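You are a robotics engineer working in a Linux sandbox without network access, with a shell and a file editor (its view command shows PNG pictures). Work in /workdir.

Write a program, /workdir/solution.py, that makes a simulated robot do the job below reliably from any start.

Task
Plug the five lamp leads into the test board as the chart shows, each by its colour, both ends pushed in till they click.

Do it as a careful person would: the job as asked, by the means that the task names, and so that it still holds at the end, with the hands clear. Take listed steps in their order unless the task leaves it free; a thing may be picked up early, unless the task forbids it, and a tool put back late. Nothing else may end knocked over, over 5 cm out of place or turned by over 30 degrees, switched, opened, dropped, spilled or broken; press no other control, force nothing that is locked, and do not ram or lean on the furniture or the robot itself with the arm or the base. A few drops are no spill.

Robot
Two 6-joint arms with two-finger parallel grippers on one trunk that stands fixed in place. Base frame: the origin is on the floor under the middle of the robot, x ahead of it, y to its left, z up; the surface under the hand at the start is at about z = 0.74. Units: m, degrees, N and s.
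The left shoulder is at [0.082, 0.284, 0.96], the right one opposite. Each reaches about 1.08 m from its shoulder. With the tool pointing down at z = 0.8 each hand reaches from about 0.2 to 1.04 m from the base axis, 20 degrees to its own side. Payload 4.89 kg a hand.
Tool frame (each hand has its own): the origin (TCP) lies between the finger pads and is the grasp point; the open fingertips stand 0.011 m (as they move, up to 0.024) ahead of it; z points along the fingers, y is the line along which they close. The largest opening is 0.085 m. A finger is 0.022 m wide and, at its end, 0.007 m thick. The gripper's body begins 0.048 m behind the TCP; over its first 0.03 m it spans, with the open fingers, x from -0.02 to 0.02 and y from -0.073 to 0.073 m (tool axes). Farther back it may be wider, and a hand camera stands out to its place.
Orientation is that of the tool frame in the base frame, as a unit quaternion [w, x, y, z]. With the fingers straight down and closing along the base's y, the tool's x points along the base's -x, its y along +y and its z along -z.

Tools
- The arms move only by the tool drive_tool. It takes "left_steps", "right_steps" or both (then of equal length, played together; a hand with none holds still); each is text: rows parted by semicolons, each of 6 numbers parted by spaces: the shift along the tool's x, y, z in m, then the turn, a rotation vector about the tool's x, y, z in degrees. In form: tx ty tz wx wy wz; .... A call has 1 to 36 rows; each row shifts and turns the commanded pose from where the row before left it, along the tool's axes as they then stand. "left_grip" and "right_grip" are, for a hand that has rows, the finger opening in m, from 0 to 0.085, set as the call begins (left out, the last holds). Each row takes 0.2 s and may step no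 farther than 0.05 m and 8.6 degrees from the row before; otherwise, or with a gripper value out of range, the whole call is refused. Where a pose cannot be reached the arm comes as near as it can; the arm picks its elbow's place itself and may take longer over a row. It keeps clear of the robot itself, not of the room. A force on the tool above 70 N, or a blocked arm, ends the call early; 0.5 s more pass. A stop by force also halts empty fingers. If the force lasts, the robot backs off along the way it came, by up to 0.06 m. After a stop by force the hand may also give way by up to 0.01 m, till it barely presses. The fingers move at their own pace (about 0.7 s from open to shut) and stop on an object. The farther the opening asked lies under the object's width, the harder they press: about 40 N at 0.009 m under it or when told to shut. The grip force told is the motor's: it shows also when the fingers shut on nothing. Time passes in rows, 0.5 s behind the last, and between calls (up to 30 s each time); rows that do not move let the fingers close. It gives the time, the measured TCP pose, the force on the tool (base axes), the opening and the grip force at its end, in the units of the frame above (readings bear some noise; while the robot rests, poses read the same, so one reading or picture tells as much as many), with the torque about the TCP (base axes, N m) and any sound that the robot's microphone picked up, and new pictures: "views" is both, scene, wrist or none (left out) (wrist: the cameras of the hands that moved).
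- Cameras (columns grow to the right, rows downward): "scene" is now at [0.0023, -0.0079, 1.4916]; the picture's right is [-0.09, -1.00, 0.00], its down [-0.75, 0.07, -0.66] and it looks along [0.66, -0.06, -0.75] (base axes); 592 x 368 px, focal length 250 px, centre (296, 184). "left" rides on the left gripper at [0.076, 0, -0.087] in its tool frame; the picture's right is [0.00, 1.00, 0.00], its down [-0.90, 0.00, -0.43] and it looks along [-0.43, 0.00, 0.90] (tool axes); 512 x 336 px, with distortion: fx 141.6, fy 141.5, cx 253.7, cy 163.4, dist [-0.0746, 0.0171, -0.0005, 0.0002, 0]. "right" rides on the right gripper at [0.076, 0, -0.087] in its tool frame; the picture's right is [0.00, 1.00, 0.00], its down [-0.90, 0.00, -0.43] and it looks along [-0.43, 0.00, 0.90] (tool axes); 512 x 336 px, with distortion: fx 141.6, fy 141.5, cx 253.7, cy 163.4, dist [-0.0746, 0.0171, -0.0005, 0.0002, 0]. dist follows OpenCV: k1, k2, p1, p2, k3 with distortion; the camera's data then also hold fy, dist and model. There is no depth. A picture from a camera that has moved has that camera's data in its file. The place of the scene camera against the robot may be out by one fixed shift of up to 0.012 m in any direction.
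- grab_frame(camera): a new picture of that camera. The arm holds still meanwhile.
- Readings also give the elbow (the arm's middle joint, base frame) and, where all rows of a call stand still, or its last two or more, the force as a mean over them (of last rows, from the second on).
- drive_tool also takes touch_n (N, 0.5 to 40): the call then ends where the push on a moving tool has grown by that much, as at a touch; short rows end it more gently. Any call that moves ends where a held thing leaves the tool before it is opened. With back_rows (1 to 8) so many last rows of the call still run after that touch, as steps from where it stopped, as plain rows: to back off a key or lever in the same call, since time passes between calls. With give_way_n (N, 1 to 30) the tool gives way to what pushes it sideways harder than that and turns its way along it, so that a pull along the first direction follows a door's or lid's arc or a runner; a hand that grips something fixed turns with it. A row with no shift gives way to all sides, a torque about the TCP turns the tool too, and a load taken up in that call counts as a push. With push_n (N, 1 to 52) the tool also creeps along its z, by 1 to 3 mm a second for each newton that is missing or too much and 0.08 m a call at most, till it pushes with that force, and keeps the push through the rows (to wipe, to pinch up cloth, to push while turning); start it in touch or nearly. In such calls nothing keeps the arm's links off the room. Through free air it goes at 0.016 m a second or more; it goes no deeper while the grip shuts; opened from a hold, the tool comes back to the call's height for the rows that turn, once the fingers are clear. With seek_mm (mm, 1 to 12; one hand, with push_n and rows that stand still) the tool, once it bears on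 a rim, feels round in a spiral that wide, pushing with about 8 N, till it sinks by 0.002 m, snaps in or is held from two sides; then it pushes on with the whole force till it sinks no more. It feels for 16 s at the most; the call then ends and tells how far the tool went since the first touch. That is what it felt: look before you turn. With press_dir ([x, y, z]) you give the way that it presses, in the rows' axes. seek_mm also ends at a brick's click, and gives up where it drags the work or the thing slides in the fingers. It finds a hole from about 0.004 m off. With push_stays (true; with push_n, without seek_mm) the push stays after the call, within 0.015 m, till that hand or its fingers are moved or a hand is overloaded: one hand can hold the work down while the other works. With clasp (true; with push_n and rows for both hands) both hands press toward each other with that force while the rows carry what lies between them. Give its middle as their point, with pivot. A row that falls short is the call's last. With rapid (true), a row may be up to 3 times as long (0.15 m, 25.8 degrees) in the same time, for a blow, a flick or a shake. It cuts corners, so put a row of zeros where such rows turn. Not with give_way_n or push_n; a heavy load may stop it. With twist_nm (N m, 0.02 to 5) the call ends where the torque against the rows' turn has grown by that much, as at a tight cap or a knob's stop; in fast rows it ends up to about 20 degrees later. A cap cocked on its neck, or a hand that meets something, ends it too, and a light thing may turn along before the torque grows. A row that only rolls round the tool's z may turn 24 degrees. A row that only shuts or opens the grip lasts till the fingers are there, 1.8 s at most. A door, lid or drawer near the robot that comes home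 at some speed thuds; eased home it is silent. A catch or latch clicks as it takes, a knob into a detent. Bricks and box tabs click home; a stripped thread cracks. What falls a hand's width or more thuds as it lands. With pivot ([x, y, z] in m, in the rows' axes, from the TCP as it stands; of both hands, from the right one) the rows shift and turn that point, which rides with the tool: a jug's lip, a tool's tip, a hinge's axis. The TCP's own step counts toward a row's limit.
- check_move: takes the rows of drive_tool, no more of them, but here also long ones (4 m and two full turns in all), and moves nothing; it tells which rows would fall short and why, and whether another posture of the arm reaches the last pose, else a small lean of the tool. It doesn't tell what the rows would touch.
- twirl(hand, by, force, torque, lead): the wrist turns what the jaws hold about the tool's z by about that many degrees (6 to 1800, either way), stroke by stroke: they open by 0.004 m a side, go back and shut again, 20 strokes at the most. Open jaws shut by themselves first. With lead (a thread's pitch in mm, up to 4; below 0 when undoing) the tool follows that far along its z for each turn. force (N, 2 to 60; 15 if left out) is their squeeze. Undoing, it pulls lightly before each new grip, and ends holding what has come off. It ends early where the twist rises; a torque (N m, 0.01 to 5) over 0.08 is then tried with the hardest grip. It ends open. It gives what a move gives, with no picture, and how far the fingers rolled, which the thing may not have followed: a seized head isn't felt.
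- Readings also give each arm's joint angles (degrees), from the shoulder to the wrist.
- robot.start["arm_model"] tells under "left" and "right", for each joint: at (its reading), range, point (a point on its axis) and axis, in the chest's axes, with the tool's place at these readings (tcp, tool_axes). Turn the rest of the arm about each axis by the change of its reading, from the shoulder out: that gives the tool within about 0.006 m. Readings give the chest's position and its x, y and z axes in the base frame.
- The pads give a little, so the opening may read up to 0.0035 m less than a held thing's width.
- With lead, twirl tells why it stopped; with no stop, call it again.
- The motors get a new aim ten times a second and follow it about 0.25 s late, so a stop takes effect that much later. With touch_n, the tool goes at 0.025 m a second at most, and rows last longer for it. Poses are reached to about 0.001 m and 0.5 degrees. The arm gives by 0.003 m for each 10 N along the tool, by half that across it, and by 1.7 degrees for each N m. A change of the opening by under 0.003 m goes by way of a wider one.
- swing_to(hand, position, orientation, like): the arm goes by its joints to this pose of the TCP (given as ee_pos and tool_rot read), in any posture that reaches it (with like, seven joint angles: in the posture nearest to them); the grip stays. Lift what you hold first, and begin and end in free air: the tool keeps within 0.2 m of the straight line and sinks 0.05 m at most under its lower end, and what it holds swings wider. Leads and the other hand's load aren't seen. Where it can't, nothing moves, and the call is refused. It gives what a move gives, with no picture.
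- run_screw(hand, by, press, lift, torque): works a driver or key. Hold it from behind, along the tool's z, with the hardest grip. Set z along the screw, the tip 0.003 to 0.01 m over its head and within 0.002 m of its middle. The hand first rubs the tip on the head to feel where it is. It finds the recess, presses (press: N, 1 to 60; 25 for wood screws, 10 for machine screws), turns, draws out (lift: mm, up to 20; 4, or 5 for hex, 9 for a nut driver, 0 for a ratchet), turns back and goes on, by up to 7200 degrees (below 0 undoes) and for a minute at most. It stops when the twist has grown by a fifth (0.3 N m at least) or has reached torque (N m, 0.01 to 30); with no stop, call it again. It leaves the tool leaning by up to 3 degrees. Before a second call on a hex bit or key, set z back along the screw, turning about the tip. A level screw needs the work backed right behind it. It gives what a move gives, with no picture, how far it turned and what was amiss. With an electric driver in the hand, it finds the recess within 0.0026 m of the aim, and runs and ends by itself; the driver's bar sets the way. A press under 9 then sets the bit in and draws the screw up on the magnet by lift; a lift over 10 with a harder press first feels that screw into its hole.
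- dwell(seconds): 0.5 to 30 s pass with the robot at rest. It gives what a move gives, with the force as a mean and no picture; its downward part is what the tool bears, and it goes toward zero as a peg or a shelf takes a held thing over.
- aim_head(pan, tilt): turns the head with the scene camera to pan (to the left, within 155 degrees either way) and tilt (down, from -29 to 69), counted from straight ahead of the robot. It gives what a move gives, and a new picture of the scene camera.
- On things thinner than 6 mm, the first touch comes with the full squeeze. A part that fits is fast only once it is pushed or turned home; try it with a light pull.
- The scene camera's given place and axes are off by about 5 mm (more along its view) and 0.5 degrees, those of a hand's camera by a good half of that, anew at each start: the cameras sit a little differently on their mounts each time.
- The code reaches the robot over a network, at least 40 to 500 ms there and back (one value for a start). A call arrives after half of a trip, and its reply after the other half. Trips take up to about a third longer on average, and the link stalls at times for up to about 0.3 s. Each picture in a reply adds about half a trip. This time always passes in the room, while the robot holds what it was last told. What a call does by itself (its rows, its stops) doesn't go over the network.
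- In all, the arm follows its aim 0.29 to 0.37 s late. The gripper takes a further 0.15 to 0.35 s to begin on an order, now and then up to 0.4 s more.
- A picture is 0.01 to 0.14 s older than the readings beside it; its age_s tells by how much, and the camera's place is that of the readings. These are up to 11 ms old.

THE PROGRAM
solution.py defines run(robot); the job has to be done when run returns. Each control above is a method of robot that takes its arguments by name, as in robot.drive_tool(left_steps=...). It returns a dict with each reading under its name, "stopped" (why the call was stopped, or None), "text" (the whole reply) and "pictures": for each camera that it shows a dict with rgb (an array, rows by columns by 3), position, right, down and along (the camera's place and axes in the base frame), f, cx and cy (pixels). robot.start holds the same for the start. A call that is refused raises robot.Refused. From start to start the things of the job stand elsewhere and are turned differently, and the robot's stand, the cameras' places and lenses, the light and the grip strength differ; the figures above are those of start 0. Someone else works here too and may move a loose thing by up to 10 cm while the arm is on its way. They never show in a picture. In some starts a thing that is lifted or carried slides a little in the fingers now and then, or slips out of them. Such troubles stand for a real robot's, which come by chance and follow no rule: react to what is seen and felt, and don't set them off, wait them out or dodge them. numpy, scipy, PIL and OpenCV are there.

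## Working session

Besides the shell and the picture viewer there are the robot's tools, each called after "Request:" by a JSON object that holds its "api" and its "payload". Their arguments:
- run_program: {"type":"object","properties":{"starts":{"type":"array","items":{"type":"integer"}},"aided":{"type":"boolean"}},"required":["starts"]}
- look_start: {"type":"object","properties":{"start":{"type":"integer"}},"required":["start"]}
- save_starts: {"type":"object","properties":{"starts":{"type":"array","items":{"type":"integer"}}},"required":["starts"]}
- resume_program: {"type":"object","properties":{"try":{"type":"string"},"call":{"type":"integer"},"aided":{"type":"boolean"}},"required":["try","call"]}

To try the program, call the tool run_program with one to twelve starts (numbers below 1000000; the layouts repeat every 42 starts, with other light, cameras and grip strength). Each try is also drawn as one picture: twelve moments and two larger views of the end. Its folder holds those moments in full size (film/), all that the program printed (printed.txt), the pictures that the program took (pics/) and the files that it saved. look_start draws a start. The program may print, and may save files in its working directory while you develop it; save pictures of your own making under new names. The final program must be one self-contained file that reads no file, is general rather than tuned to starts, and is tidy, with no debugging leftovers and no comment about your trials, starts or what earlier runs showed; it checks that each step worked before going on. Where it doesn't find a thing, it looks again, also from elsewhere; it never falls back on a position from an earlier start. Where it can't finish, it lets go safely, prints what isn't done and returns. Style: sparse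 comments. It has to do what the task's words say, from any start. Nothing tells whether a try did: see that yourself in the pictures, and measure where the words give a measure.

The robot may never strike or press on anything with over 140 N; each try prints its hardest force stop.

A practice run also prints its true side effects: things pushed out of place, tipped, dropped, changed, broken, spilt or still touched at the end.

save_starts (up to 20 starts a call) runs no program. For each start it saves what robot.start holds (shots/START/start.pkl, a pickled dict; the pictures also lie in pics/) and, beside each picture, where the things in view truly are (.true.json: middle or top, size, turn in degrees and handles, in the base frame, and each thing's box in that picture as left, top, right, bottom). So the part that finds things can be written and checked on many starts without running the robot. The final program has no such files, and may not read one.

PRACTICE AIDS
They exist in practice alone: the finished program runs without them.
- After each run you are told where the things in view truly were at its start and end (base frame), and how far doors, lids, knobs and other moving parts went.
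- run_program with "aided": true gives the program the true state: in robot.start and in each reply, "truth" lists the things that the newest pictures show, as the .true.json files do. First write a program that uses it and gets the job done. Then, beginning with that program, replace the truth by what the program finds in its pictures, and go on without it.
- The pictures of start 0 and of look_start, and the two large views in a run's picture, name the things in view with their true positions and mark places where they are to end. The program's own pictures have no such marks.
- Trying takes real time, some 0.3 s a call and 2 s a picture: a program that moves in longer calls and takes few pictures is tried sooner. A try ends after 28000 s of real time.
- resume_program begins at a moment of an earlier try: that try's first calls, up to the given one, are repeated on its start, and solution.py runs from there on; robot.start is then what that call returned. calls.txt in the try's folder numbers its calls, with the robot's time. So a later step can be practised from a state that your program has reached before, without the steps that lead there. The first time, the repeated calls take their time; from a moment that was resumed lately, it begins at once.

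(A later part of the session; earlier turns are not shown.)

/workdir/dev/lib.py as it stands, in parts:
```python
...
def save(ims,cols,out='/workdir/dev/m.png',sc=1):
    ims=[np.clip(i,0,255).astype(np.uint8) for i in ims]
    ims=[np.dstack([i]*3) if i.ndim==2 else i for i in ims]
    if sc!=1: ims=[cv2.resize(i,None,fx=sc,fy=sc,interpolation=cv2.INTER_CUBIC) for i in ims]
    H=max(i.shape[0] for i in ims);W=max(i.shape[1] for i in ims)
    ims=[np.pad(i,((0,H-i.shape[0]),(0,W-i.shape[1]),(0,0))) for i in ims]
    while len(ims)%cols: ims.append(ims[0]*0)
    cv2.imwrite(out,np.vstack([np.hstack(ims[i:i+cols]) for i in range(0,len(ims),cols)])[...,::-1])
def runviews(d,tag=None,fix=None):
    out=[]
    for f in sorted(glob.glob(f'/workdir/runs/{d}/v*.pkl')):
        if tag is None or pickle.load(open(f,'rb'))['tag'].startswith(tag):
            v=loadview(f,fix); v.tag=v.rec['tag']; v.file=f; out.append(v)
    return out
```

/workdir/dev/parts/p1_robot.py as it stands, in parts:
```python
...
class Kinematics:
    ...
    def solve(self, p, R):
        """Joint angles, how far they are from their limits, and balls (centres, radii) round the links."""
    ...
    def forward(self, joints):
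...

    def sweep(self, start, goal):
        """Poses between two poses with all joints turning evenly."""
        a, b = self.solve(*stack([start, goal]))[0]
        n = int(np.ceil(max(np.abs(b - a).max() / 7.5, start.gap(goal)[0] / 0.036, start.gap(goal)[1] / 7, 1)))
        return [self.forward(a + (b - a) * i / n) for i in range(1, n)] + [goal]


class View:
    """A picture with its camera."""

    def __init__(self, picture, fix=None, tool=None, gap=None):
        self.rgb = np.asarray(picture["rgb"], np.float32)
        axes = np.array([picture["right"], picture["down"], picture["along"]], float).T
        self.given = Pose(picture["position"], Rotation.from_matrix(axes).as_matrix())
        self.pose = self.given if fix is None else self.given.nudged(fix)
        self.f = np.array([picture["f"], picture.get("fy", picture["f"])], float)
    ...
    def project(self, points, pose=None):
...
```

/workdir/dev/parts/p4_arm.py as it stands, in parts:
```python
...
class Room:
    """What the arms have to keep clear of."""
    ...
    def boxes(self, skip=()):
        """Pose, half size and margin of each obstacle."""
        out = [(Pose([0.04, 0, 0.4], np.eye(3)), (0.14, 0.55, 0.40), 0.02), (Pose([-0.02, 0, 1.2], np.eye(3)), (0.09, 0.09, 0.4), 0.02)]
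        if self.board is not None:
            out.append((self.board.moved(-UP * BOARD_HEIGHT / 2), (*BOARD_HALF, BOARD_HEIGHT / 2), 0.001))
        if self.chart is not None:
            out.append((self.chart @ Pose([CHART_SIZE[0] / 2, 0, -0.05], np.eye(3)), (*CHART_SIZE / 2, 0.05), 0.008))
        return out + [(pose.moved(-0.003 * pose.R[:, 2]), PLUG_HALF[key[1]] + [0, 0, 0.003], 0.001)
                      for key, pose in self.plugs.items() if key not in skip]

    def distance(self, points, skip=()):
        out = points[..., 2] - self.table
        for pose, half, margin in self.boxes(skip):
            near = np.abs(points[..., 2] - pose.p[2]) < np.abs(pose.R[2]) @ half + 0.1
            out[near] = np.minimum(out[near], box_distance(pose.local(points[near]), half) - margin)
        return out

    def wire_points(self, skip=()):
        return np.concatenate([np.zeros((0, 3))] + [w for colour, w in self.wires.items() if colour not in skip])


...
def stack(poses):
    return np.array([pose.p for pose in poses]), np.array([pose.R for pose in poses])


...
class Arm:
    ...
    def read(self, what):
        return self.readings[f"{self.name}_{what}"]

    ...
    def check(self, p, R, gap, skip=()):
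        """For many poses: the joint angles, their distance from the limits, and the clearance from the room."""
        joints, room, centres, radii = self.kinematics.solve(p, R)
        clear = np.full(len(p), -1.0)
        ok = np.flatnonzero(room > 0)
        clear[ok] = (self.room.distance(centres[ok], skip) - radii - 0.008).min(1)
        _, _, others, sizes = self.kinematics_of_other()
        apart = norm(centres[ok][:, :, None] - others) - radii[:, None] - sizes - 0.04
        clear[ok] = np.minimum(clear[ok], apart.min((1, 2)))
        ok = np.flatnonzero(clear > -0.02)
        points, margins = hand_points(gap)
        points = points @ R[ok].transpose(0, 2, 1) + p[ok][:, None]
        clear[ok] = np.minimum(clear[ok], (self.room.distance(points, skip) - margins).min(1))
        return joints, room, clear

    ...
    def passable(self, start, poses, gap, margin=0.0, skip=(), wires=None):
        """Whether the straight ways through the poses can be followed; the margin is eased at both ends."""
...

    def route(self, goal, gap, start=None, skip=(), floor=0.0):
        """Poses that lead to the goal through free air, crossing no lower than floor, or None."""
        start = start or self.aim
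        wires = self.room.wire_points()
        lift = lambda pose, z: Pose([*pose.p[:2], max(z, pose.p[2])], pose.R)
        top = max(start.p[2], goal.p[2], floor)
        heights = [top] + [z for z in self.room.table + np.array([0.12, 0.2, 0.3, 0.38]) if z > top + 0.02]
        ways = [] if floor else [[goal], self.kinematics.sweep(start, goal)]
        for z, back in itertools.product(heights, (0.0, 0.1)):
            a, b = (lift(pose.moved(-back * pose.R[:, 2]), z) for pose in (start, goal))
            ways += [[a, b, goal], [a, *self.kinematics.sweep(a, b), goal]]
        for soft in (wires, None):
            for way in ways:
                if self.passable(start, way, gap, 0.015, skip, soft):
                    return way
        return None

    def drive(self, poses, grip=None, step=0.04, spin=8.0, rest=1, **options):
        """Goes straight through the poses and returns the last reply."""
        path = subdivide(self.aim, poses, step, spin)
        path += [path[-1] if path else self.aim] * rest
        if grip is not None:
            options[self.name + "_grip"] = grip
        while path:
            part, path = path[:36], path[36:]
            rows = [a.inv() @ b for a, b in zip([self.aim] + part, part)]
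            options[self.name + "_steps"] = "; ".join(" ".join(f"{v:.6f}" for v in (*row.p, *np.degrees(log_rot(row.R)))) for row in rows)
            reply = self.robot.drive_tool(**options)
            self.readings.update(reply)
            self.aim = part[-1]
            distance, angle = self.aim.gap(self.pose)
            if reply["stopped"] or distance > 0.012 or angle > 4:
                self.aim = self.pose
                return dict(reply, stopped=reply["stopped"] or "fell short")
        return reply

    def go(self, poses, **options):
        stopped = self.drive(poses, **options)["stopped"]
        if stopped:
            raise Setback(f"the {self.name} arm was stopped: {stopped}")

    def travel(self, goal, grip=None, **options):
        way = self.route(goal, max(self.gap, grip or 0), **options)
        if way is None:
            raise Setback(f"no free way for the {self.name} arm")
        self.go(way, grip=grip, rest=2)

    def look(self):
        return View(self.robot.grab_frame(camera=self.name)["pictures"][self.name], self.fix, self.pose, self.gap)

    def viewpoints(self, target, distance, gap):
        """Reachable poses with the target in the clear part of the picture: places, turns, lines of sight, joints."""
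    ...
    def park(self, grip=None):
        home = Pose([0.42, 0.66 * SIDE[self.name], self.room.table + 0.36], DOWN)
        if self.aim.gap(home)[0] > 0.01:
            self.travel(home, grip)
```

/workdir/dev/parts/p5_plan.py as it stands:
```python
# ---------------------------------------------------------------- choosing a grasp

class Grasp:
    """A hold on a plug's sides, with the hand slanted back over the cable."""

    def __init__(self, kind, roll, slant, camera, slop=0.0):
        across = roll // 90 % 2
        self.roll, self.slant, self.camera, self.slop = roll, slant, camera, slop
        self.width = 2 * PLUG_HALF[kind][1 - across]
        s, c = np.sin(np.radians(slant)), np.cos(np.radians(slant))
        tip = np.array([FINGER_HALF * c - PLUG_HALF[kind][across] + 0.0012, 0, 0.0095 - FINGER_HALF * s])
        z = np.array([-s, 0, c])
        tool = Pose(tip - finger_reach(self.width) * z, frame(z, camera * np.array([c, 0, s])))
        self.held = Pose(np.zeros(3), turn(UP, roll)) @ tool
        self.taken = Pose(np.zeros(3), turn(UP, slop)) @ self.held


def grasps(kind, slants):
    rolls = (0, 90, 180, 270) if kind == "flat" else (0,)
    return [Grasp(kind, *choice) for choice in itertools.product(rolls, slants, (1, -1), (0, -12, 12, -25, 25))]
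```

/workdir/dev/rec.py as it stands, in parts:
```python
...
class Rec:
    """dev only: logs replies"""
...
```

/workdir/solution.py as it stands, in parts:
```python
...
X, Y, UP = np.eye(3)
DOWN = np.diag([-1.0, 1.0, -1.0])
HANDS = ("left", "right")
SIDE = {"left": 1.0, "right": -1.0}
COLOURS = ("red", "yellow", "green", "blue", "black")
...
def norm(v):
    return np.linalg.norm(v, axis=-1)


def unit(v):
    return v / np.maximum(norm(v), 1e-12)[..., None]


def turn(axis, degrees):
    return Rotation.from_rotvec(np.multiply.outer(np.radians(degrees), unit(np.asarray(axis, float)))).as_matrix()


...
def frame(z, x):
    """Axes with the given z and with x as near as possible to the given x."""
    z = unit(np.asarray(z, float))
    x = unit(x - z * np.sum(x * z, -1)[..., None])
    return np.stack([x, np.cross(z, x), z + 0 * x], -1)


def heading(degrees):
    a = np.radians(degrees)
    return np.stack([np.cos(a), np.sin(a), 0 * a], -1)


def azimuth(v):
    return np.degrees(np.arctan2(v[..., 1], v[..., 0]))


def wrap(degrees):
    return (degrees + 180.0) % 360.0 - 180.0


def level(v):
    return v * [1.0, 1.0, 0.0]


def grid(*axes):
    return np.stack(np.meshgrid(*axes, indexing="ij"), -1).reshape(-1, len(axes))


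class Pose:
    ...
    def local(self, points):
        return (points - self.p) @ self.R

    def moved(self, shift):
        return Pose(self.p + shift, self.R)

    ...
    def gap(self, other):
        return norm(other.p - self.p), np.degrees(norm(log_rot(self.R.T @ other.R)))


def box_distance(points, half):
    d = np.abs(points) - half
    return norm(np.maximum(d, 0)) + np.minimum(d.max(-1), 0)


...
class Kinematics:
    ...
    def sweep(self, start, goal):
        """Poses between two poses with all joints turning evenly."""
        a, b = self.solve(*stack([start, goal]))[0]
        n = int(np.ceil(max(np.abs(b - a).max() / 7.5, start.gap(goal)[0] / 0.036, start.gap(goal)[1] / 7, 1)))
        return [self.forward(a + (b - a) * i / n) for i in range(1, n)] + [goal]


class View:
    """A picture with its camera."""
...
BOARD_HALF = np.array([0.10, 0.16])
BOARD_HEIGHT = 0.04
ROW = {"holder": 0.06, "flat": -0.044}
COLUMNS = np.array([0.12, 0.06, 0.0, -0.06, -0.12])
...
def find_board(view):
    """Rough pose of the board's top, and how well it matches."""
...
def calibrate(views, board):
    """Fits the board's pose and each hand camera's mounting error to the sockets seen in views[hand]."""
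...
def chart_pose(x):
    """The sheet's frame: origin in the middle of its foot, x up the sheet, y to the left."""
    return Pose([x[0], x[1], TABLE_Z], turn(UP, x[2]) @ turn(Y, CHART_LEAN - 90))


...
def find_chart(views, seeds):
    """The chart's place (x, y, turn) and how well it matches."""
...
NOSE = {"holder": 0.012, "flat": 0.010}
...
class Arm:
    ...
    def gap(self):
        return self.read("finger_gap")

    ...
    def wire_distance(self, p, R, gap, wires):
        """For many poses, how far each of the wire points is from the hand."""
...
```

```bash
cd /workdir/dev; python - <<'E'
s=open('parts/p4_arm.py').read()
old=s[s.index("    def distance(self, points, skip=()):"):s.index("    def wire_points")]
new='''    def distance(self, points, skip=(), reach=0.1):
        """How far each of several clusters of points is from the obstacles, point by point; true up to reach."""
        out = points[..., 2] - self.table
        middle = points.mean(1)
        size = norm(points - middle[:, None]).max(1, initial=0)
        for pose, half, margin in self.boxes(skip):
            near = box_distance(pose.local(middle), half) < size + reach
            out[near] = np.minimum(out[near], box_distance(pose.local(points[near]), half) - margin)
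        return out

'''
s=s.replace(old,new)
s=s.replace("(self.room.distance(points, skip) - margins)","(self.room.distance(points, skip, 0.03) - margins)")
s=s.replace("""            out.append((self.board.moved(-UP * BOARD_HEIGHT / 2), (*BOARD_HALF, BOARD_HEIGHT / 2), 0.001))
""","""            out.append((self.board.moved(-UP * BOARD_HEIGHT / 2), (*BOARD_HALF, BOARD_HEIGHT / 2), 0.001))
            out.append((self.board.moved(-UP * BOARD_HEIGHT), (0.012, BOARD_HALF[1] + 0.022, 0.006), 0.001))
""")
open('parts/p4_arm.py','w').write(s)
E
cat > e6.py <<'E'
NAME={'holder':' holder plug','flat':' banded flat plug'}
WIRING={'red':(0,2),'yellow':(1,0),'green':(2,1),'blue':(3,4),'black':(4,3)}
def tpose(T,key):
    t=T[key[0]+NAME[key[1]]]; c=np.array(t['centre']); E=np.array(T[key[0]+' lamp lead']['corners'])
    z=unit(c-E[np.argmin(norm(E-c))]); z2=heading(t['yaw']+90)
    if key[1]=='flat' and abs(z2@z)>0.9 and t['tilt']>85: z=z2*np.sign(z2@z)
    return Pose(c-z*NOSE[key[1]]/2,frame(z,UP))
def run(robot):
    robot=Rec(robot); room=Room(); rd=dict(robot.start)
    arms={h:Arm(robot,h,room,rd) for h in HANDS}
    arms['left'].other,arms['right'].other=arms['right'],arms['left']
    for a in arms.values(): a.park()
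    def scene(tag):
        robot.tag=tag; return View(robot.grab_frame(camera='scene')['pictures']['scene'])
    v=scene('scene'); room.board,q=find_board(v); b=room.board
    x,q2=find_chart([v],grid(np.arange(0.1,0.33,0.014),np.arange(-0.22,0.221,0.011),np.arange(-25,26,5))+[b.p[0],b.p[1],0])
    room.chart=chart_pose(x); views={}
    for h,a in arms.items():
        robot.tag='cal'
        p,R,sight,J=a.viewpoints(b.p,0.18,0.085)
        ok=-sight[:,2]>np.cos(np.radians(42)); p,R,sight,J=p[ok],R[ok],sight[ok],J[ok]
        idx=[int(np.argmin(sight[:,2]+0.001*np.abs(J[:,5])))]
        while len(idx)<4:
            d=np.min([norm(R[:,:,1]-R[i,:,1])*0.7+norm(sight-sight[i])*1.5 for i in idx],0); idx.append(int(np.argmax(d)))
        idx.sort(key=lambda i:J[i,5]); views[h]=[]
        for i in idx:
            a.travel(Pose(p[i],R[i])); views[h].append(a.look())
        a.park()
    room.board,fix,res,n=calibrate(views,b); B=room.board; print(B.p,res,n)
    def update():
        for c in COLOURS:
            for k in NAME:
                if (c,k) not in room.seated: room.plugs[c,k]=tpose(robot.truth,(c,k))
    for c,k,lean in PLAN:
        update(); key=(c,k); P=room.plugs[key]
        S=B@[ROW[k],COLUMNS[WIRING[c][k=='flat']],0.012]
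        seats=[Pose(S,B.R@turn(UP,y)@DOWN) for y in (range(0,360,15) if k=='holder' else (0,180))]
        best=None; G=grasps(k,range(30,56,5))
        for h,a in arms.items():
            p,R=stack([P@g.taken for g in G]); J,rm,cl=a.check(p,R,G[0].width+0.014,skip=[key])
            for g,j,r_,c_ in zip(G,J,rm,cl):
                if r_<3 or c_<0.0002: continue
                p,R=stack([s@g.held for s in seats]); J2,rm2,cl2=a.check(p,R,g.width+0.012,skip=[key])
                cost=abs(g.slant-35)+abs(g.slop)+0.3*np.abs(wrap(azimuth(-R[:,:,2])-lean))+0.03*np.abs(J2-j).max(1)+20/np.maximum(np.minimum(rm2,r_),0.1)+1000*((rm2<3)|(cl2<0))
                i=np.argmin(cost)
                if best is None or cost[i]<best[0]: best=(cost[i],a,g,seats[i],j,J2[i])
        if best is None or best[0]>999: print('no plan',key,P.p-B.p,P.R[:,2]); scene('fail'); return
        cost,a,g,seat,j,j2=best
        print(key,'at',(P.p-B.p).round(3),P.R[:,2].round(2),a.name,vars(g)['roll'],g.slant,g.camera,g.slop,'lean',azimuth(-(seat@g.held).R[:,2]).round(),j.round(),j2.round())
        robot.tag=f'{c}_{k}'
        at=P@g.taken
        a.travel(at.moved(UP*0.05),grip=g.width+0.016,floor=room.table+0.22); a.look()
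        a.go([at],step=0.015,rest=2); a.go([],grip=0,rest=5); a.look(); print('  gap',a.gap,rd[a.name+'_force'])
        del room.plugs[key]
        a.go([at.moved(UP*0.06)],step=0.015)
        to=seat@g.held
        way=a.route(to.moved(UP*0.04),g.width,floor=room.table+(0.12 if k=='flat' else 0.2))
        if way is None: print('no way'); return
        a.go(way,step=0.025,spin=6); a.go([to.moved(UP*(NOSE[k]+0.004))],step=0.01,rest=2); a.look(); scene(f'{c}_{k} above')
        r=robot.drive_tool(**{a.name+'_steps':'0 0 0 0 0 0; 0 0 0 0 0 0'},push_n=20,seek_mm=5,press_dir=list(map(float,to.R.T@-UP))); rd.update(r); a.aim=a.pose
        print('  ',r.get('heard'),r['stopped'][:60],((a.pose.p-to.p)*1000).round(1),r[a.name+'_force'],r['t'])
        a.look(); a.go([],grip=g.width+0.012,rest=4); a.go([a.aim.moved(-0.06*a.aim.R[:,2])],step=0.015); a.look()
        room.plugs[key]=seat; room.seated.add(key)
        a.travel(Pose([0.42,0.66*SIDE[a.name],room.table+0.36],DOWN),floor=room.table+0.3); scene(f'{c}_{k} done')
PLAN=[('black','flat',180),('black','holder',-90),('red','flat',180),('red','holder',90),('green','flat',180),('green','holder',-90),('yellow','flat',180),('yellow','holder',90),('blue','flat',180),('blue','holder',-90)]
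E
cat parts/p*.py rec.py e6.py > ../solution.py
```

```text
(no output)
```

Request:
{"api": "run_program", "payload": {"starts": [20], "aided": true}}

```text
start 20: the program crashed; ended at 63 s after 21 calls; force stops 0; side effects: none; picture: runs/010_start20/film.png
truly, at the start (base frame, m): red lamp lead middle [0.73, -0.307, 0.744]; red holder plug middle [0.875, -0.35, 0.75], turned -107.0 degrees; red banded flat plug middle [0.587, -0.264, 0.747], turned -107.0 degrees; yellow lamp lead middle [0.668, 0.284, 0.744]; yellow holder plug middle [0.819, 0.287, 0.75], turned -89.0 degrees; yellow banded flat plug middle [0.518, 0.281, 0.747], turned -89.0 degrees; green lamp lead middle [0.733, 0.42, 0.744]; green holder plug middle [0.884, 0.431, 0.75], turned -86.0 degrees; green banded flat plug middle [0.583, 0.409, 0.747], turned -86.0 degrees; blue lamp lead middle [0.671, -0.242, 0.744]; blue holder plug middle [0.821, -0.23, 0.75], turned -86.0 degrees; blue banded flat plug middle [0.521, -0.253, 0.747], turned -86.0 degrees; black lamp lead middle [0.784, 0.35, 0.744]; black holder plug middle [0.935, 0.35, 0.75], turned -90.0 degrees; black banded flat plug middle [0.634, 0.349, 0.747], turned -90.0 degrees; dust boot middle [0.72, 0.67, 0.755], turned -90.0 degrees
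truly, at the end (base frame, m): red lamp lead middle [0.73, -0.307, 0.744]; red holder plug middle [0.875, -0.35, 0.75], turned -107.0 degrees; red banded flat plug middle [0.587, -0.264, 0.747], turned -107.0 degrees; yellow lamp lead middle [0.668, 0.284, 0.744]; yellow holder plug middle [0.819, 0.287, 0.75], turned -89.0 degrees; yellow banded flat plug middle [0.518, 0.281, 0.747], turned -89.0 degrees; green lamp lead middle [0.733, 0.42, 0.744]; green holder plug middle [0.884, 0.431, 0.75], turned -86.0 degrees; green banded flat plug middle [0.583, 0.409, 0.747], turned -86.0 degrees; blue lamp lead middle [0.671, -0.242, 0.744]; blue holder plug middle [0.821, -0.23, 0.75], turned -86.0 degrees; blue banded flat plug middle [0.521, -0.253, 0.747], turned -86.0 degrees; black lamp lead middle [0.784, 0.35, 0.744]; black holder plug middle [0.935, 0.35, 0.75], turned -90.0 degrees; black banded flat plug middle [0.634, 0.349, 0.747], turned -90.0 degrees; lamp holder middle [0.61, 0.68, 0.76], turned -90.0 degrees
[0.6798235  0.02020007 0.77892002] 0.2381439394075784 36
('black', 'flat') at [-0.041  0.329 -0.032] [-1.  0.  0.] left 0 35 1 0 lean -180.0 [-5. 62. 54. 61. 94. -3.] [ 35.  43. 101. 173. 109.  30.]
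Traceback (most recent call last):
  File "solution.py", line 696, in run
    a.travel(at.moved(UP*0.05),grip=g.width+0.016,floor=room.table+0.22); a.look()
    ~~~~~~~~^^^^^^^^^^^^^^^^^^^^^^^^^^^^^^^^^^^^^^^^^^^^^^^^^^^^^^^^^^^^
  File "solution.py", line 581, in travel
    raise Setback(f"no free way for the {self.name} arm")
<run_path>.Setback: no free way for the left arm
```

```bash
cd /workdir/dev; python - <<'E'
s=open('parts/p4_arm.py').read()
old=s[s.index("    def route(self"):s.index("    def drive(self")]
new='''    def climbs(self, pose, z):
        """Ways from a pose up to the height z: straight, drawing back, or righting the hand."""
        if pose.p[2] > z - 0.01:
            return [[]]
        lift = lambda p, R: Pose([*p[:2], max(z, p[2])], R)
        along, tilt = pose.R[:, 2], np.degrees(np.arccos(np.clip(-pose.R[2, 2], -1, 1)))
        upright = turn(np.cross(along, -UP), tilt) @ pose.R
        back = pose.moved(-0.06 * along)
        return [[lift(pose.p, pose.R)], [back, lift(back.p, pose.R)], [lift(pose.p, upright)], [back, lift(back.p, upright)],
                [lift(pose.p - 0.1 * unit(level(pose.p - self.kinematics.base)), upright)]]

    def route(self, goal, gap, start=None, skip=(), floor=0.0):
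        """Poses that lead to the goal through free air, crossing no lower than floor, or None."""
        start = start or self.aim
        heights = [floor] + [z for z in self.room.table + np.array([0.12, 0.2, 0.3, 0.38]) if z > floor + 0.02]
        for wires in (self.room.wire_points(), None):
            free = lambda a, poses: not poses or self.passable(a, poses, gap, 0.015, skip, wires)
            for z in heights[:None if wires is not None else None] if wires is not None else heights[::-1]:
                ups, downs = ([[pose] + way for way in self.climbs(pose, z) if free(pose, way)][:2] for pose in (start, goal))
                for up, down in itertools.product(ups, downs):
                    for across in ([down[-1]], self.kinematics.sweep(up[-1], down[-1])):
                        if free(up[-1], across):
                            return up[1:] + across + down[-2::-1]
        return None

'''
new=new.replace("heights[:None if wires is not None else None] if","heights if")
s=s.replace(old,new)
open('parts/p4_arm.py','w').write(s)
E
cat parts/p*.py rec.py e6.py > ../solution.py
```

```text
(no output)
```

Request:
{"api": "run_program", "payload": {"starts": [20], "aided": true}}

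```text
start 20: the program ran to its end; ended at 101 s after 39 calls; force stops 0; side effects: none; picture: runs/011_start20/film.png
truly, at the start (base frame, m): red lamp lead middle [0.73, -0.307, 0.744]; red holder plug middle [0.875, -0.35, 0.75], turned -107.0 degrees; red banded flat plug middle [0.587, -0.264, 0.747], turned -107.0 degrees; yellow lamp lead middle [0.668, 0.284, 0.744]; yellow holder plug middle [0.819, 0.287, 0.75], turned -89.0 degrees; yellow banded flat plug middle [0.518, 0.281, 0.747], turned -89.0 degrees; green lamp lead middle [0.733, 0.42, 0.744]; green holder plug middle [0.884, 0.431, 0.75], turned -86.0 degrees; green banded flat plug middle [0.583, 0.409, 0.747], turned -86.0 degrees; blue lamp lead middle [0.671, -0.242, 0.744]; blue holder plug middle [0.821, -0.23, 0.75], turned -86.0 degrees; blue banded flat plug middle [0.521, -0.253, 0.747], turned -86.0 degrees; black lamp lead middle [0.784, 0.35, 0.744]; black holder plug middle [0.935, 0.35, 0.75], turned -90.0 degrees; black banded flat plug middle [0.634, 0.349, 0.747], turned -90.0 degrees; dust boot middle [0.72, 0.67, 0.755], turned -90.0 degrees
truly, at the end (base frame, m): red lamp lead middle [0.73, -0.307, 0.744]; red holder plug middle [0.875, -0.35, 0.75], turned -107.0 degrees; red banded flat plug middle [0.587, -0.264, 0.747], turned -107.0 degrees; yellow lamp lead middle [0.668, 0.284, 0.744]; yellow holder plug middle [0.819, 0.287, 0.75], turned -89.0 degrees; yellow banded flat plug middle [0.518, 0.281, 0.747], turned -89.0 degrees; green lamp lead middle [0.733, 0.42, 0.744]; green holder plug middle [0.884, 0.431, 0.75], turned -86.0 degrees; green banded flat plug middle [0.583, 0.409, 0.747], turned -86.0 degrees; blue lamp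 lead middle [0.671, -0.242, 0.744]; blue holder plug middle [0.821, -0.23, 0.75], turned -86.0 degrees; blue banded flat plug middle [0.521, -0.253, 0.747], turned -86.0 degrees; black lamp lead middle [0.717, 0.01, 0.829]; black banded flat plug middle [0.636, -0.04, 0.787], turned -89.0 degrees; lamp holder middle [0.61, 0.68, 0.76], turned -90.0 degrees; brown mailer left front ear middle [0.532, -0.798, 0.741], turned to -0.0 degrees (shut 90.0, open 0.0)
truly, parts that move: brown mailer left front ear turns from 90 (shut) to 0 (open) degrees: -0 at the start, -0 to -0 on the way, -0 at the end
[0.67987769 0.02030231 0.77896332] 0.24316112724194028 36
('black', 'flat') at [-0.041  0.329 -0.032] [-1.  0.  0.] left 0 35 1 0 lean -180.0 [-5. 62. 54. 61. 94. -3.] [ 35.  43. 101. 173. 109.  30.]
  gap 0.022 [-0.3, -0.5, 1.0]
   snap stopped in row 2 (left hand): it sank and bears again, or is [-1.5 -0.2 -1. ] [-0.7, -0.5, 1.8] 89.1
no plan ('black', 'holder') [ 0.1185639   0.06786008 -0.01812571] [ 0.42640143  0.63960215 -0.63960215]
```

```bash
cd /workdir/dev; cat > sv.py <<'E'
from lib import *
# sv.py run cam tagprefix cols scale : montage of recorded views
d,cam,tag,cols,sc=sys.argv[1:6]
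vs=[v for v in runviews(d) if (v.hand=='scene')==(cam=='scene') and any(t in v.tag for t in tag.split(',')) and v.tag not in('cal',)]
if len(sys.argv)>6: vs=eval('vs['+sys.argv[6]+']')
ims=[]
for v in vs:
    im=v.rgb
    if cam=='scene':
        b,_=find_board(runviews(d,'scene')[0]) if not ims else (b,0); c=v.project(b.p).astype(int); im=np.pad(im,((200,200),(200,200),(0,0)))[c[1]+200-80:c[1]+200+80,c[0]+200-130:c[0]+200+130]
    else: im=im[:270,80:432]
    im=cv2.resize(np.clip(im,0,255).astype(np.uint8),None,fx=float(sc),fy=float(sc),interpolation=cv2.INTER_CUBIC); cv2.putText(im,v.file.split('/')[-1][1:4]+' '+v.tag,(4,16),0,0.55,(255,0,255),2); ims.append(im)
save(ims,int(cols))
E
python sv.py 011_start20 scene black,fail 3 2.2; cp m.png m2.png; python sv.py 011_start20 hand black 3 1.3
```

```text
(no output)
```

View /workdir/dev/m2.png

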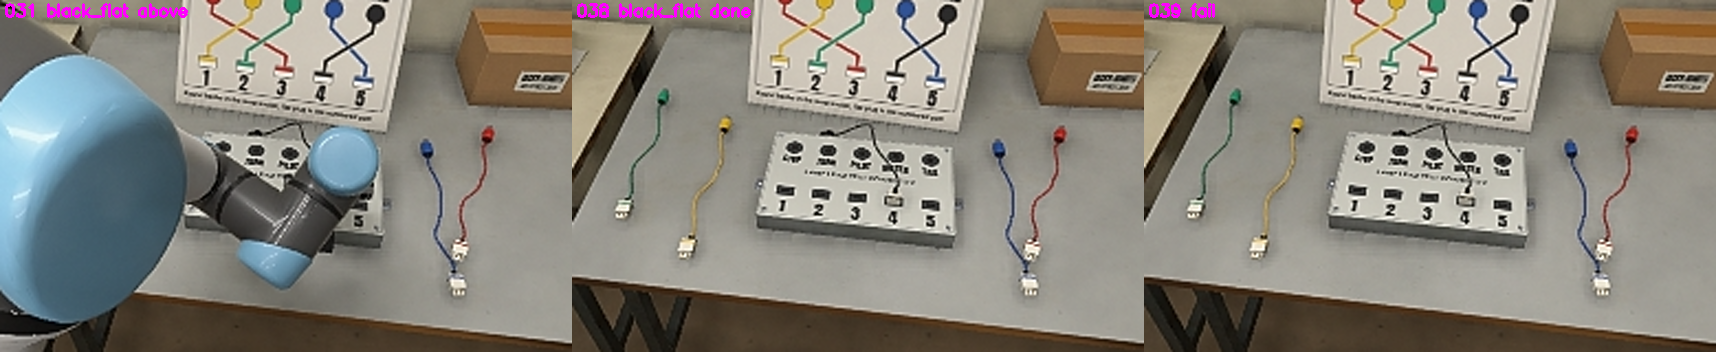

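View /workdir/dev/m.png

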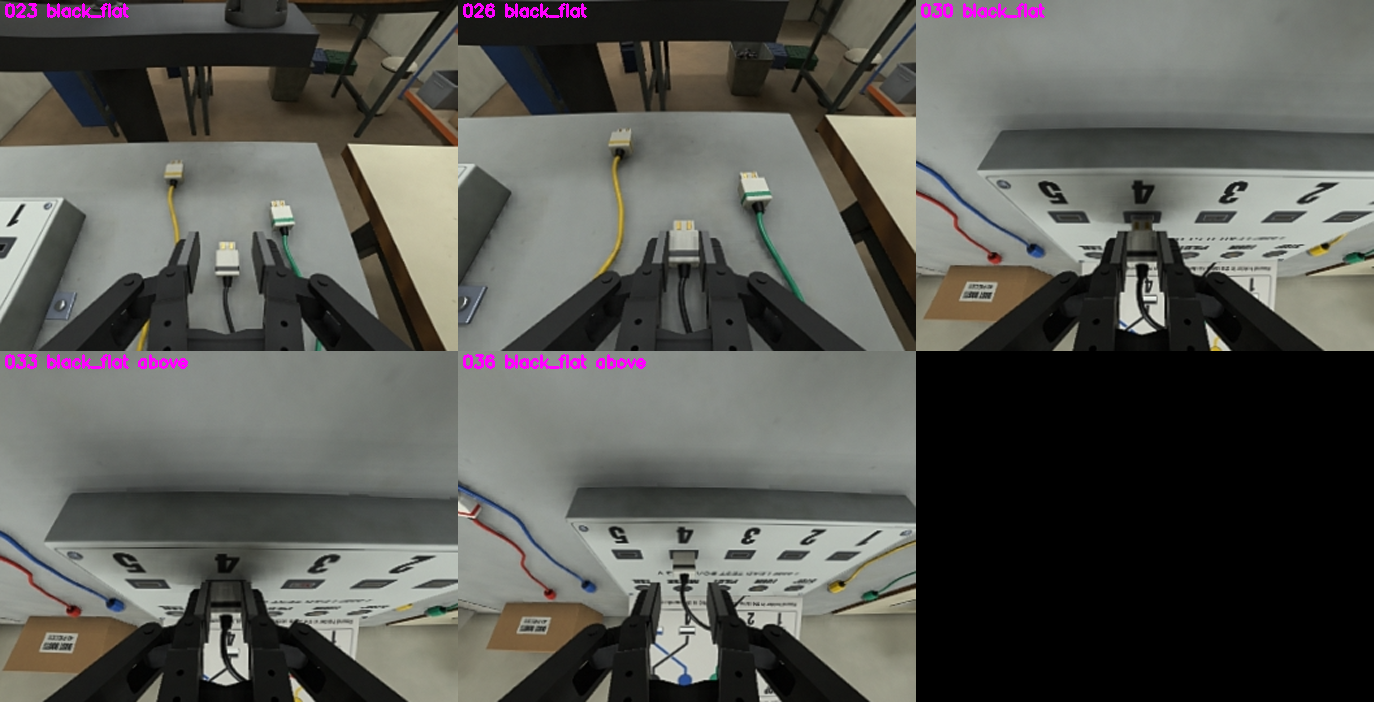

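```bash
cd /workdir/dev; python - <<'E'
s=open('parts/p1_robot.py').read()
old=s[s.index("    def sweep(self"):s.index("class View")]
new='''    def sweep(self, start, goal, straight=False):
        """Poses between two poses with all joints turning evenly, or only turned so and set on the straight line."""
        a, b = self.solve(*stack([start, goal]))[0]
        n = int(np.ceil(max(np.abs(b - a).max() / 7.5, start.gap(goal)[0] / 0.036, start.gap(goal)[1] / 7, 1)))
        poses = [self.forward(a + (b - a) * i / n) for i in range(1, n)] + [goal]
        return [Pose(p, pose.R) for p, pose in zip(np.linspace(start.p, goal.p, n + 1)[1:], poses)] if straight else poses


'''
s=s.replace(old,new); open('parts/p1_robot.py','w').write(s)
E
cat >> parts/p5_plan.py <<'E'


CABLE = 0.25
BOOT = 0.02
LANDING = 0.22
HANG = (0.09, 0.19)


def partner(key):
    return key[0], "flat" if key[1] == "holder" else "holder"


def cable_curve(a, b, floor):
    """Points along a cable between two plugs, were it to lie undisturbed."""
    t = np.linspace(0, 1, 26)[:, None]
    ends = [pose @ [0, 0, -BOOT] for pose in (a, b)]
    for pull in np.arange(0.02, 0.2, 0.005):
        c, d = (end - pull * pose.R[:, 2] for end, pose in zip(ends, (a, b)))
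        points = (1 - t) ** 3 * ends[0] + 3 * t * (1 - t) * ((1 - t) * c + t * d) + t ** 3 * ends[1]
        if norm(np.diff(points, axis=0)).sum() > CABLE:
            break
    points[:, 2] = np.maximum(points[:, 2], floor + 0.002)
    return points


def upright(grasp, p, z, way):
    """The hand pointing down over p, with the nose of the plug in it toward the given azimuth."""
    return Pose([*p[:2], z], frame(-UP, grasp.camera * heading(way)))
E
python - <<'E'
s=open('e6.py').read()
s=s[:s.index("    def update():")]
s+='''    def update():
        for c in COLOURS:
            for k in NAME:
                if (c,k) not in room.seated: room.plugs[c,k]=tpose(robot.truth,(c,k))
            room.wires[c]=cable_curve(room.plugs[c,'holder'],room.plugs[c,'flat'],room.table)
    def brush(a,p,R,gap,wires):
        return np.clip(1-(a.wire_distance(p,R,gap,wires)+0.005)/0.02,0,1.5).sum(1) if len(wires) else np.zeros(len(p))
    for c,k,trail in PLAN:
        update(); key=(c,k); P=room.plugs[key]; O=room.plugs[partner(key)]; tied=partner(key) in room.seated
        S=B@[ROW[k],COLUMNS[WIRING[c][k=='flat']],0.012]
        seats=[Pose(S,B.R@turn(UP,y)@DOWN) for y in (range(0,360,15) if k=='holder' else (0,180))]
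        opts=[]; G=grasps(k,range(30,56,5)); wires=room.wire_points([c])
        nat=azimuth(S-O.p) if tied else trail+180
        for h,a in arms.items():
            p,R=stack([P@g.taken for g in G]); J,rm,cl=a.check(p,R,G[0].width+0.014,skip=[key]); w1=brush(a,p,R,G[0].width+0.014,wires)
            for g,j,r_,c_,w_ in zip(G,J,rm,cl,w1):
                if r_<3 or c_<0.0002: continue
                p,R=stack([s@g.held for s in seats]); J2,rm2,cl2=a.check(p,R,g.width+0.012,skip=[key]); w2=brush(a,p,R,g.width,wires)
                cost=0.5*abs(g.slant-35)+abs(g.slop)+0.08*np.abs(wrap(azimuth(-R[:,:,2])-nat))+0.02*np.abs(J2-j).max(1)+30/np.maximum(np.minimum(rm2,r_),0.1)+2*(w2+w_)
                opts+=[(cost[i],a,g,seats[i],j,J2[i],w_,w2[i]) for i in np.flatnonzero((rm2>3)&(cl2>0))]
        opts.sort(key=lambda o:o[0]); way=None
        for cost,a,g,seat,j,j2,w1,w2 in opts[:40]:
            at=P@g.taken; to=seat@g.held; az0=azimuth(P.p-O.p); T=room.table
            if tied:
                via=[upright(g,O.p+0.14*heading(az0),T+0.17,az0),upright(g,O.p+0.12*heading(nat),T+0.18,nat),to.moved(0.05*UP)]
            else:
                L=S+(LANDING+0.03-HANG[0])*heading(trail)
                via=[upright(g,O.p+0.12*heading(az0),T+0.27,az0),upright(g,L,T+0.27,trail+180),upright(g,L,T+HANG[1]-0.01,trail+180),upright(g,S+0.03*heading(trail),T+0.13,trail+180),to.moved(0.05*UP)]
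            via=[at.moved(0.04*UP)]+via
            legs=[a.kinematics.sweep(u,v,True) for u,v in zip(via,via[1:])]
            if a.passable(via[0],sum(legs,[]),g.width,0.01,[key,partner(key)]): way=legs; break
        if way is None: print('no plan',key,len(opts),P.p-B.p,P.R[:,2]); scene('fail'); return
        print(key,'at',(P.p-B.p).round(3),P.R[:,2].round(2),a.name,g.roll,g.slant,g.camera,g.slop,'lean',azimuth(-to.R[:,2]).round(),j.round(),j2.round(),'brush',round(w1,1),round(w2,1))
        robot.tag=f'{c}_{k}'
        a.other.park()
        a.travel(at.moved(UP*0.05),grip=g.width+0.016); a.look()
        a.go([at],step=0.015,rest=2); a.go([],grip=0,rest=5); a.look(); print('  gap',a.gap,rd[a.name+'_force'])
        del room.plugs[key]
        a.go([via[0]],step=0.015)
        for i,leg in enumerate(way):
            a.go(leg,step=0.025,spin=7,rest=2)
            if i<4 and not tied:
                a.look(); t=tpose(robot.truth,partner(key)); print('   leg',i,(t.p-a.pose.p).round(3),round(t.p[2]-T,3),t.R[:,2].round(2),rd[a.name+'_force'])
            elif tied: print('   leg',i,rd[a.name+'_force'])
        a.go([to.moved(UP*(NOSE[k]+0.004))],step=0.01,rest=2); a.look(); scene(f'{c}_{k} above')
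        r=robot.drive_tool(**{a.name+'_steps':'0 0 0 0 0 0; 0 0 0 0 0 0'},push_n=20,seek_mm=5,press_dir=list(map(float,to.R.T@-UP))); rd.update(r); a.aim=a.pose
        print('  ',r.get('heard'),r['stopped'][29:60],((a.pose.p-to.p)*1000).round(1),r[a.name+'_force'],r['t'])
        a.go([],grip=g.width+0.012,rest=4); a.go([a.aim.moved(-0.06*a.aim.R[:,2])],step=0.015); a.look()
        room.plugs[key]=seat; room.seated.add(key); room.wires[c]=cable_curve(seat,O if tied else Pose([*(S+0.22*heading(trail))[:2],T+0.01],frame(heading(trail),UP)),T)
        a.park(); scene(f'{c}_{k} done')
PLAN=[('black','flat',-115),('black','holder',0),('red','flat',125),('red','holder',0),('green','flat',115),('green','holder',0),('blue','flat',-100),('blue','holder',0),('yellow','flat',100),('yellow','holder',0)]
'''
open('e7.py','w').write(s)
E
cat parts/p*.py rec.py e7.py > ../solution.py
```

```text
(no output)
```

Request:
{"api": "run_program", "payload": {"starts": [20], "aided": true}}

```text
start 20: the program crashed; ended at 446 s after 189 calls; force stops 0; side effects: lamp lead blue is still touched; lamp lead black is still touched; picture: runs/012_start20/film.png
truly, at the start (base frame, m): red lamp lead middle [0.73, -0.307, 0.744]; red holder plug middle [0.875, -0.35, 0.75], turned -107.0 degrees; red banded flat plug middle [0.587, -0.264, 0.747], turned -107.0 degrees; yellow lamp lead middle [0.668, 0.284, 0.744]; yellow holder plug middle [0.819, 0.287, 0.75], turned -89.0 degrees; yellow banded flat plug middle [0.518, 0.281, 0.747], turned -89.0 degrees; green lamp lead middle [0.733, 0.42, 0.744]; green holder plug middle [0.884, 0.431, 0.75], turned -86.0 degrees; green banded flat plug middle [0.583, 0.409, 0.747], turned -86.0 degrees; blue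 lamp lead middle [0.671, -0.242, 0.744]; blue holder plug middle [0.821, -0.23, 0.75], turned -86.0 degrees; blue banded flat plug middle [0.521, -0.253, 0.747], turned -86.0 degrees; black lamp lead middle [0.784, 0.35, 0.744]; black holder plug middle [0.935, 0.35, 0.75], turned -90.0 degrees; black banded flat plug middle [0.634, 0.349, 0.747], turned -90.0 degrees; dust boot middle [0.72, 0.67, 0.755], turned -90.0 degrees
truly, at the end (base frame, m): red lamp lead middle [0.664, 0.077, 0.829]; red holder plug middle [0.74, 0.14, 0.786], turned 1.0 degrees; red banded flat plug middle [0.636, 0.02, 0.787], turned 90.0 degrees; yellow lamp lead middle [0.668, 0.281, 0.744]; yellow holder plug middle [0.819, 0.287, 0.75], turned -89.0 degrees; yellow banded flat plug middle [0.518, 0.282, 0.747], turned -94.0 degrees; green lamp lead middle [0.695, 0.053, 0.863]; green holder plug middle [0.74, 0.02, 0.786], turned -133.0 degrees; green banded flat plug middle [0.636, 0.08, 0.787], turned -90.0 degrees; blue lamp lead middle [0.703, -0.075, 0.845]; blue holder plug middle [0.74, -0.04, 0.786], turned -15.0 degrees; blue banded flat plug middle [0.636, -0.1, 0.787], turned -89.0 degrees; black lamp lead middle [0.73, -0.048, 0.828]; black holder plug middle [0.74, -0.1, 0.786], turned -138.0 degrees; black banded flat plug middle [0.637, -0.04, 0.788], turned 90.0 degrees; wiring chart middle [0.972, 0.043, 0.873], turned -95.0 degrees
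truly, parts that move: brown mailer left front ear turns from 90 (shut) to 0 (open) degrees: -0 at the start, -0 to -0 on the way, -0 at the end
) at [-0.092  0.389 -0.032] [-1.   -0.07  0.  ] left 0 35 1 0 lean -180.0 [-11.  55.  69.  69.  96.  -4.] [ 25.  37. 115. 185. 104.  21.] brush 0.0 0.0
  gap 0.0218 [-0.4, 0.7, 0.0]
   leg 0 [ 0.077  0.008 -0.232] 0.038 [ 0.   -0.14 -0.99] [-0.2, 0.8, -0.8]
   leg 1 [-0.029  0.067 -0.236] 0.034 [ 0.14  0.08 -0.99] [-0.4, 0.0, 0.5]
   leg 2 [-0.037  0.092 -0.159] 0.021 [ 0.18 -0.53 -0.83] [-0.2, 0.1, -0.2]
   leg 3 [-0.095  0.224 -0.116] 0.014 [-0.28  0.92 -0.28] [0.0, 0.7, -0.1]
   snap  it sank and bears again, or is [ 0.7 -0.2  0.4] [0.5, -0.7, 1.9] 281.6
('green', 'holder') at [-0.091  0.262 -0.022] [-0.43  0.74 -0.51] right 0 35 -1 0 lean -45.0 [ 37.  62.  52. 118.  66. -82.] [14. 63. 45. 87. 61. 53.] brush 1.3 0.0
  gap 0.0205 [0.6, 0.4, -0.2]
   leg 0 [0.4, -0.1, 0.1]
   leg 1 [0.0, -0.2, -0.4]
   leg 2 [0.8, 0.3, -0.8]
   snap : it sank and bears again, or i [ 2.7 -3.   1. ] [0.4, 0.4, 1.4] 324.6
('blue', 'flat') at [-0.155 -0.245 -0.032] [-1.    0.05  0.  ] right 0 35 1 0 lean -180.0 [ 4. 51. 78. 74. 84.  4.] [ 22.  36. 117. 186. 102.  18.] brush 0.0 0.0
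  gap 0.0221 [0.2, 0.5, -0.3]
   leg 0 [ 0.08  -0.005 -0.231] 0.039 [ 0.   -0.14 -0.99] [0.3, -0.3, -0.7]
   leg 1 [ 0.004 -0.079 -0.235] 0.035 [-0.09 -0.03 -1.  ] [-0.9, 0.4, 0.1]
   leg 2 [-0.011 -0.085 -0.16 ] 0.02 [ 0.24  0.56 -0.79] [-0.1, -0.5, 0.2]
   leg 3 [-0.032 -0.193 -0.105] 0.024 [ 0.04  0.08 -1.  ] [-0.2, -0.4, -0.3]
   snap : it sank and bears again, or i [-0.2 -0.6  1.2] [-1.2, 1.4, 1.3] 378.8
('blue', 'holder') at [ 0.01  -0.292 -0.029] [-0.52 -0.85 -0.08] right 0 30 1 0 lean -15.0 [ 15.  64.  52.  70. 125. -29.] [  14.   68.   30.   72.   76. -154.] brush 0.6 0.9
  gap 0.0192 [0.3, -0.4, 0.1]
   leg 0 [0.4, -0.5, -0.8]
   leg 1 [-2.0, -0.7, -1.4]
   leg 2 [0.4, 0.4, 0.0]
   snap : it sank and bears again, or i [-0.5 -0.7  1.1] [0.7, 0.3, 0.0] 441.6
Traceback (most recent call last):
  File "solution.py", line 758, in run
    a.go([],grip=g.width+0.012,rest=4); a.go([a.aim.moved(-0.06*a.aim.R[:,2])],step=0.015); a.look()
                                        ~~~~^^^^^^^^^^^^^^^^^^^^^^^^^^^^^^^^^^^^^^^^^^^^^^
  File "solution.py", line 585, in go
    raise Setback(f"the {self.name} arm was stopped: {stopped}")
<run_path>.Setback: the right arm was stopped: fell short
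```

```bash
cd /workdir/dev; head -32 ../runs/012_start20/printed.txt | cut -c1-200; python sv.py 012_start20 scene done,holder 4 1.8
```

```text
[0.67979525 0.02028155 0.77913273] 0.25376761786467483 36
('black', 'flat') at [-0.041  0.329 -0.032] [-1.  0.  0.] left 0 35 1 0 lean 0.0 [-5. 62. 54. 61. 94. -3.] [  23.   65.   37.   69.   77. -160.] brush 0.0 0.0
  gap 0.0221 [0.0, 0.0, -0.3]
   leg 0 [ 0.08   0.004 -0.231] 0.04 [ 0.   -0.14 -0.99] [-0.3, -0.8, -0.7]
   leg 1 [-0.022 -0.072 -0.236] 0.035 [-0.11  0.03 -0.99] [0.8, 0.5, 0.4]
   leg 2 [-0.033 -0.098 -0.16 ] 0.021 [ 0.42  0.45 -0.79] [0.2, 0.1, 0.2]
   leg 3 [-0.093 -0.226 -0.119] 0.013 [-0.4  -0.87 -0.28] [-0.6, 0.1, -1.0]
   snap  it sank and bears again, or is [ 0.7 -0.  -1.1] [-0.6, 0.2, 2.5] 105.7
('black', 'holder') at [-0.133 -0.254 -0.022] [ 0.04 -0.89 -0.45] right 0 45 -1 -12 lean -45.0 [ 14.  31. 108. 127. 107.  97.] [ 4. 61. 49. 76. 58. 39.] brush 0.7 0.0
  gap 0.0205 [-0.7, -0.1, 0.5]
   leg 0 [0.3, -0.1, 0.3]
   leg 1 [-0.3, 0.7, -0.1]
   leg 2 [-0.5, -0.2, -0.7]
   snap : it sank and bears again, or i [ 0.4 -2.3  3.5] [-0.9, 0.9, 1.7] 145.6
('red', 'flat') at [-0.089 -0.287 -0.032] [-0.97  0.26  0.  ] right 0 35 1 0 lean 0.0 [-3. 55. 69. 70. 80.  7.] [  22.   63.   41.   71.   78. -162.] brush 0.7 0.0
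  gap 0.0221 [-0.2, 1.5, 2.8]
   leg 0 [ 0.08  -0.02  -0.231] 0.038 [-0.03 -0.11 -0.99] [-0.2, -0.3, -0.4]
   leg 1 [-0.008  0.066 -0.241] 0.027 [ 0.16  0.07 -0.98] [0.2, -0.7, -0.4]
   leg 2 [ 0.04   0.063 -0.166] 0.012 [ 0.76 -0.6  -0.24] [0.9, 0.2, 0.0]
   leg 3 [ 0.012  0.23  -0.117] 0.012 [ 0.29  0.94 -0.2 ] [-0.5, 0.9, 0.2]
   snap : it sank and bears again, or i [ 0.4 -0.1  1. ] [-0.2, -0.9, 2.0] 192.7
('red', 'holder') at [-0.075  0.208 -0.022] [ 0.32  0.81 -0.49] left 0 35 -1 0 lean 45.0 [ 17.  34. 110. 147. 116.  85.] [ 3. 54. 60. 89. 65. 42.] brush 0.0 0.0
  gap 0.0193 [-0.6, 0.4, -1.0]
   leg 0 [-0.4, -0.8, -0.1]
   leg 1 [-0.2, -0.7, -0.1]
   leg 2 [-0.1, -1.0, 0.2]
   snap  it sank and bears again, or is [1.6 0.2 1.4] [-1.4, 0.7, 1.0] 232.5
('green', 'flat') at [-0.092  0.389 -0.032] [-1.   -0.07  0.  ] left 0 35 1 0 lean -180.0 [-11.  55.  69.  69.  96.  -4.] [ 25.  37. 115. 185. 104.  21.] brush 0.0 0.0
  gap 0.0218 [-0.4, 0.7, 0.0]
   leg 0 [ 0.077  0.008 -0.232] 0.038 [ 0.   -0.14 -0.99] [-0.2, 0.8, -0.8]
   leg 1 [-0.029  0.067 -0.236] 0.034 [ 0.14  0.08 -0.99] [-0.4, 0.0, 0.5]
   leg 2 [-0.037  0.092 -0.159] 0.021 [ 0.18 -0.53 -0.83] [-0.2, 0.1, -0.2]
```

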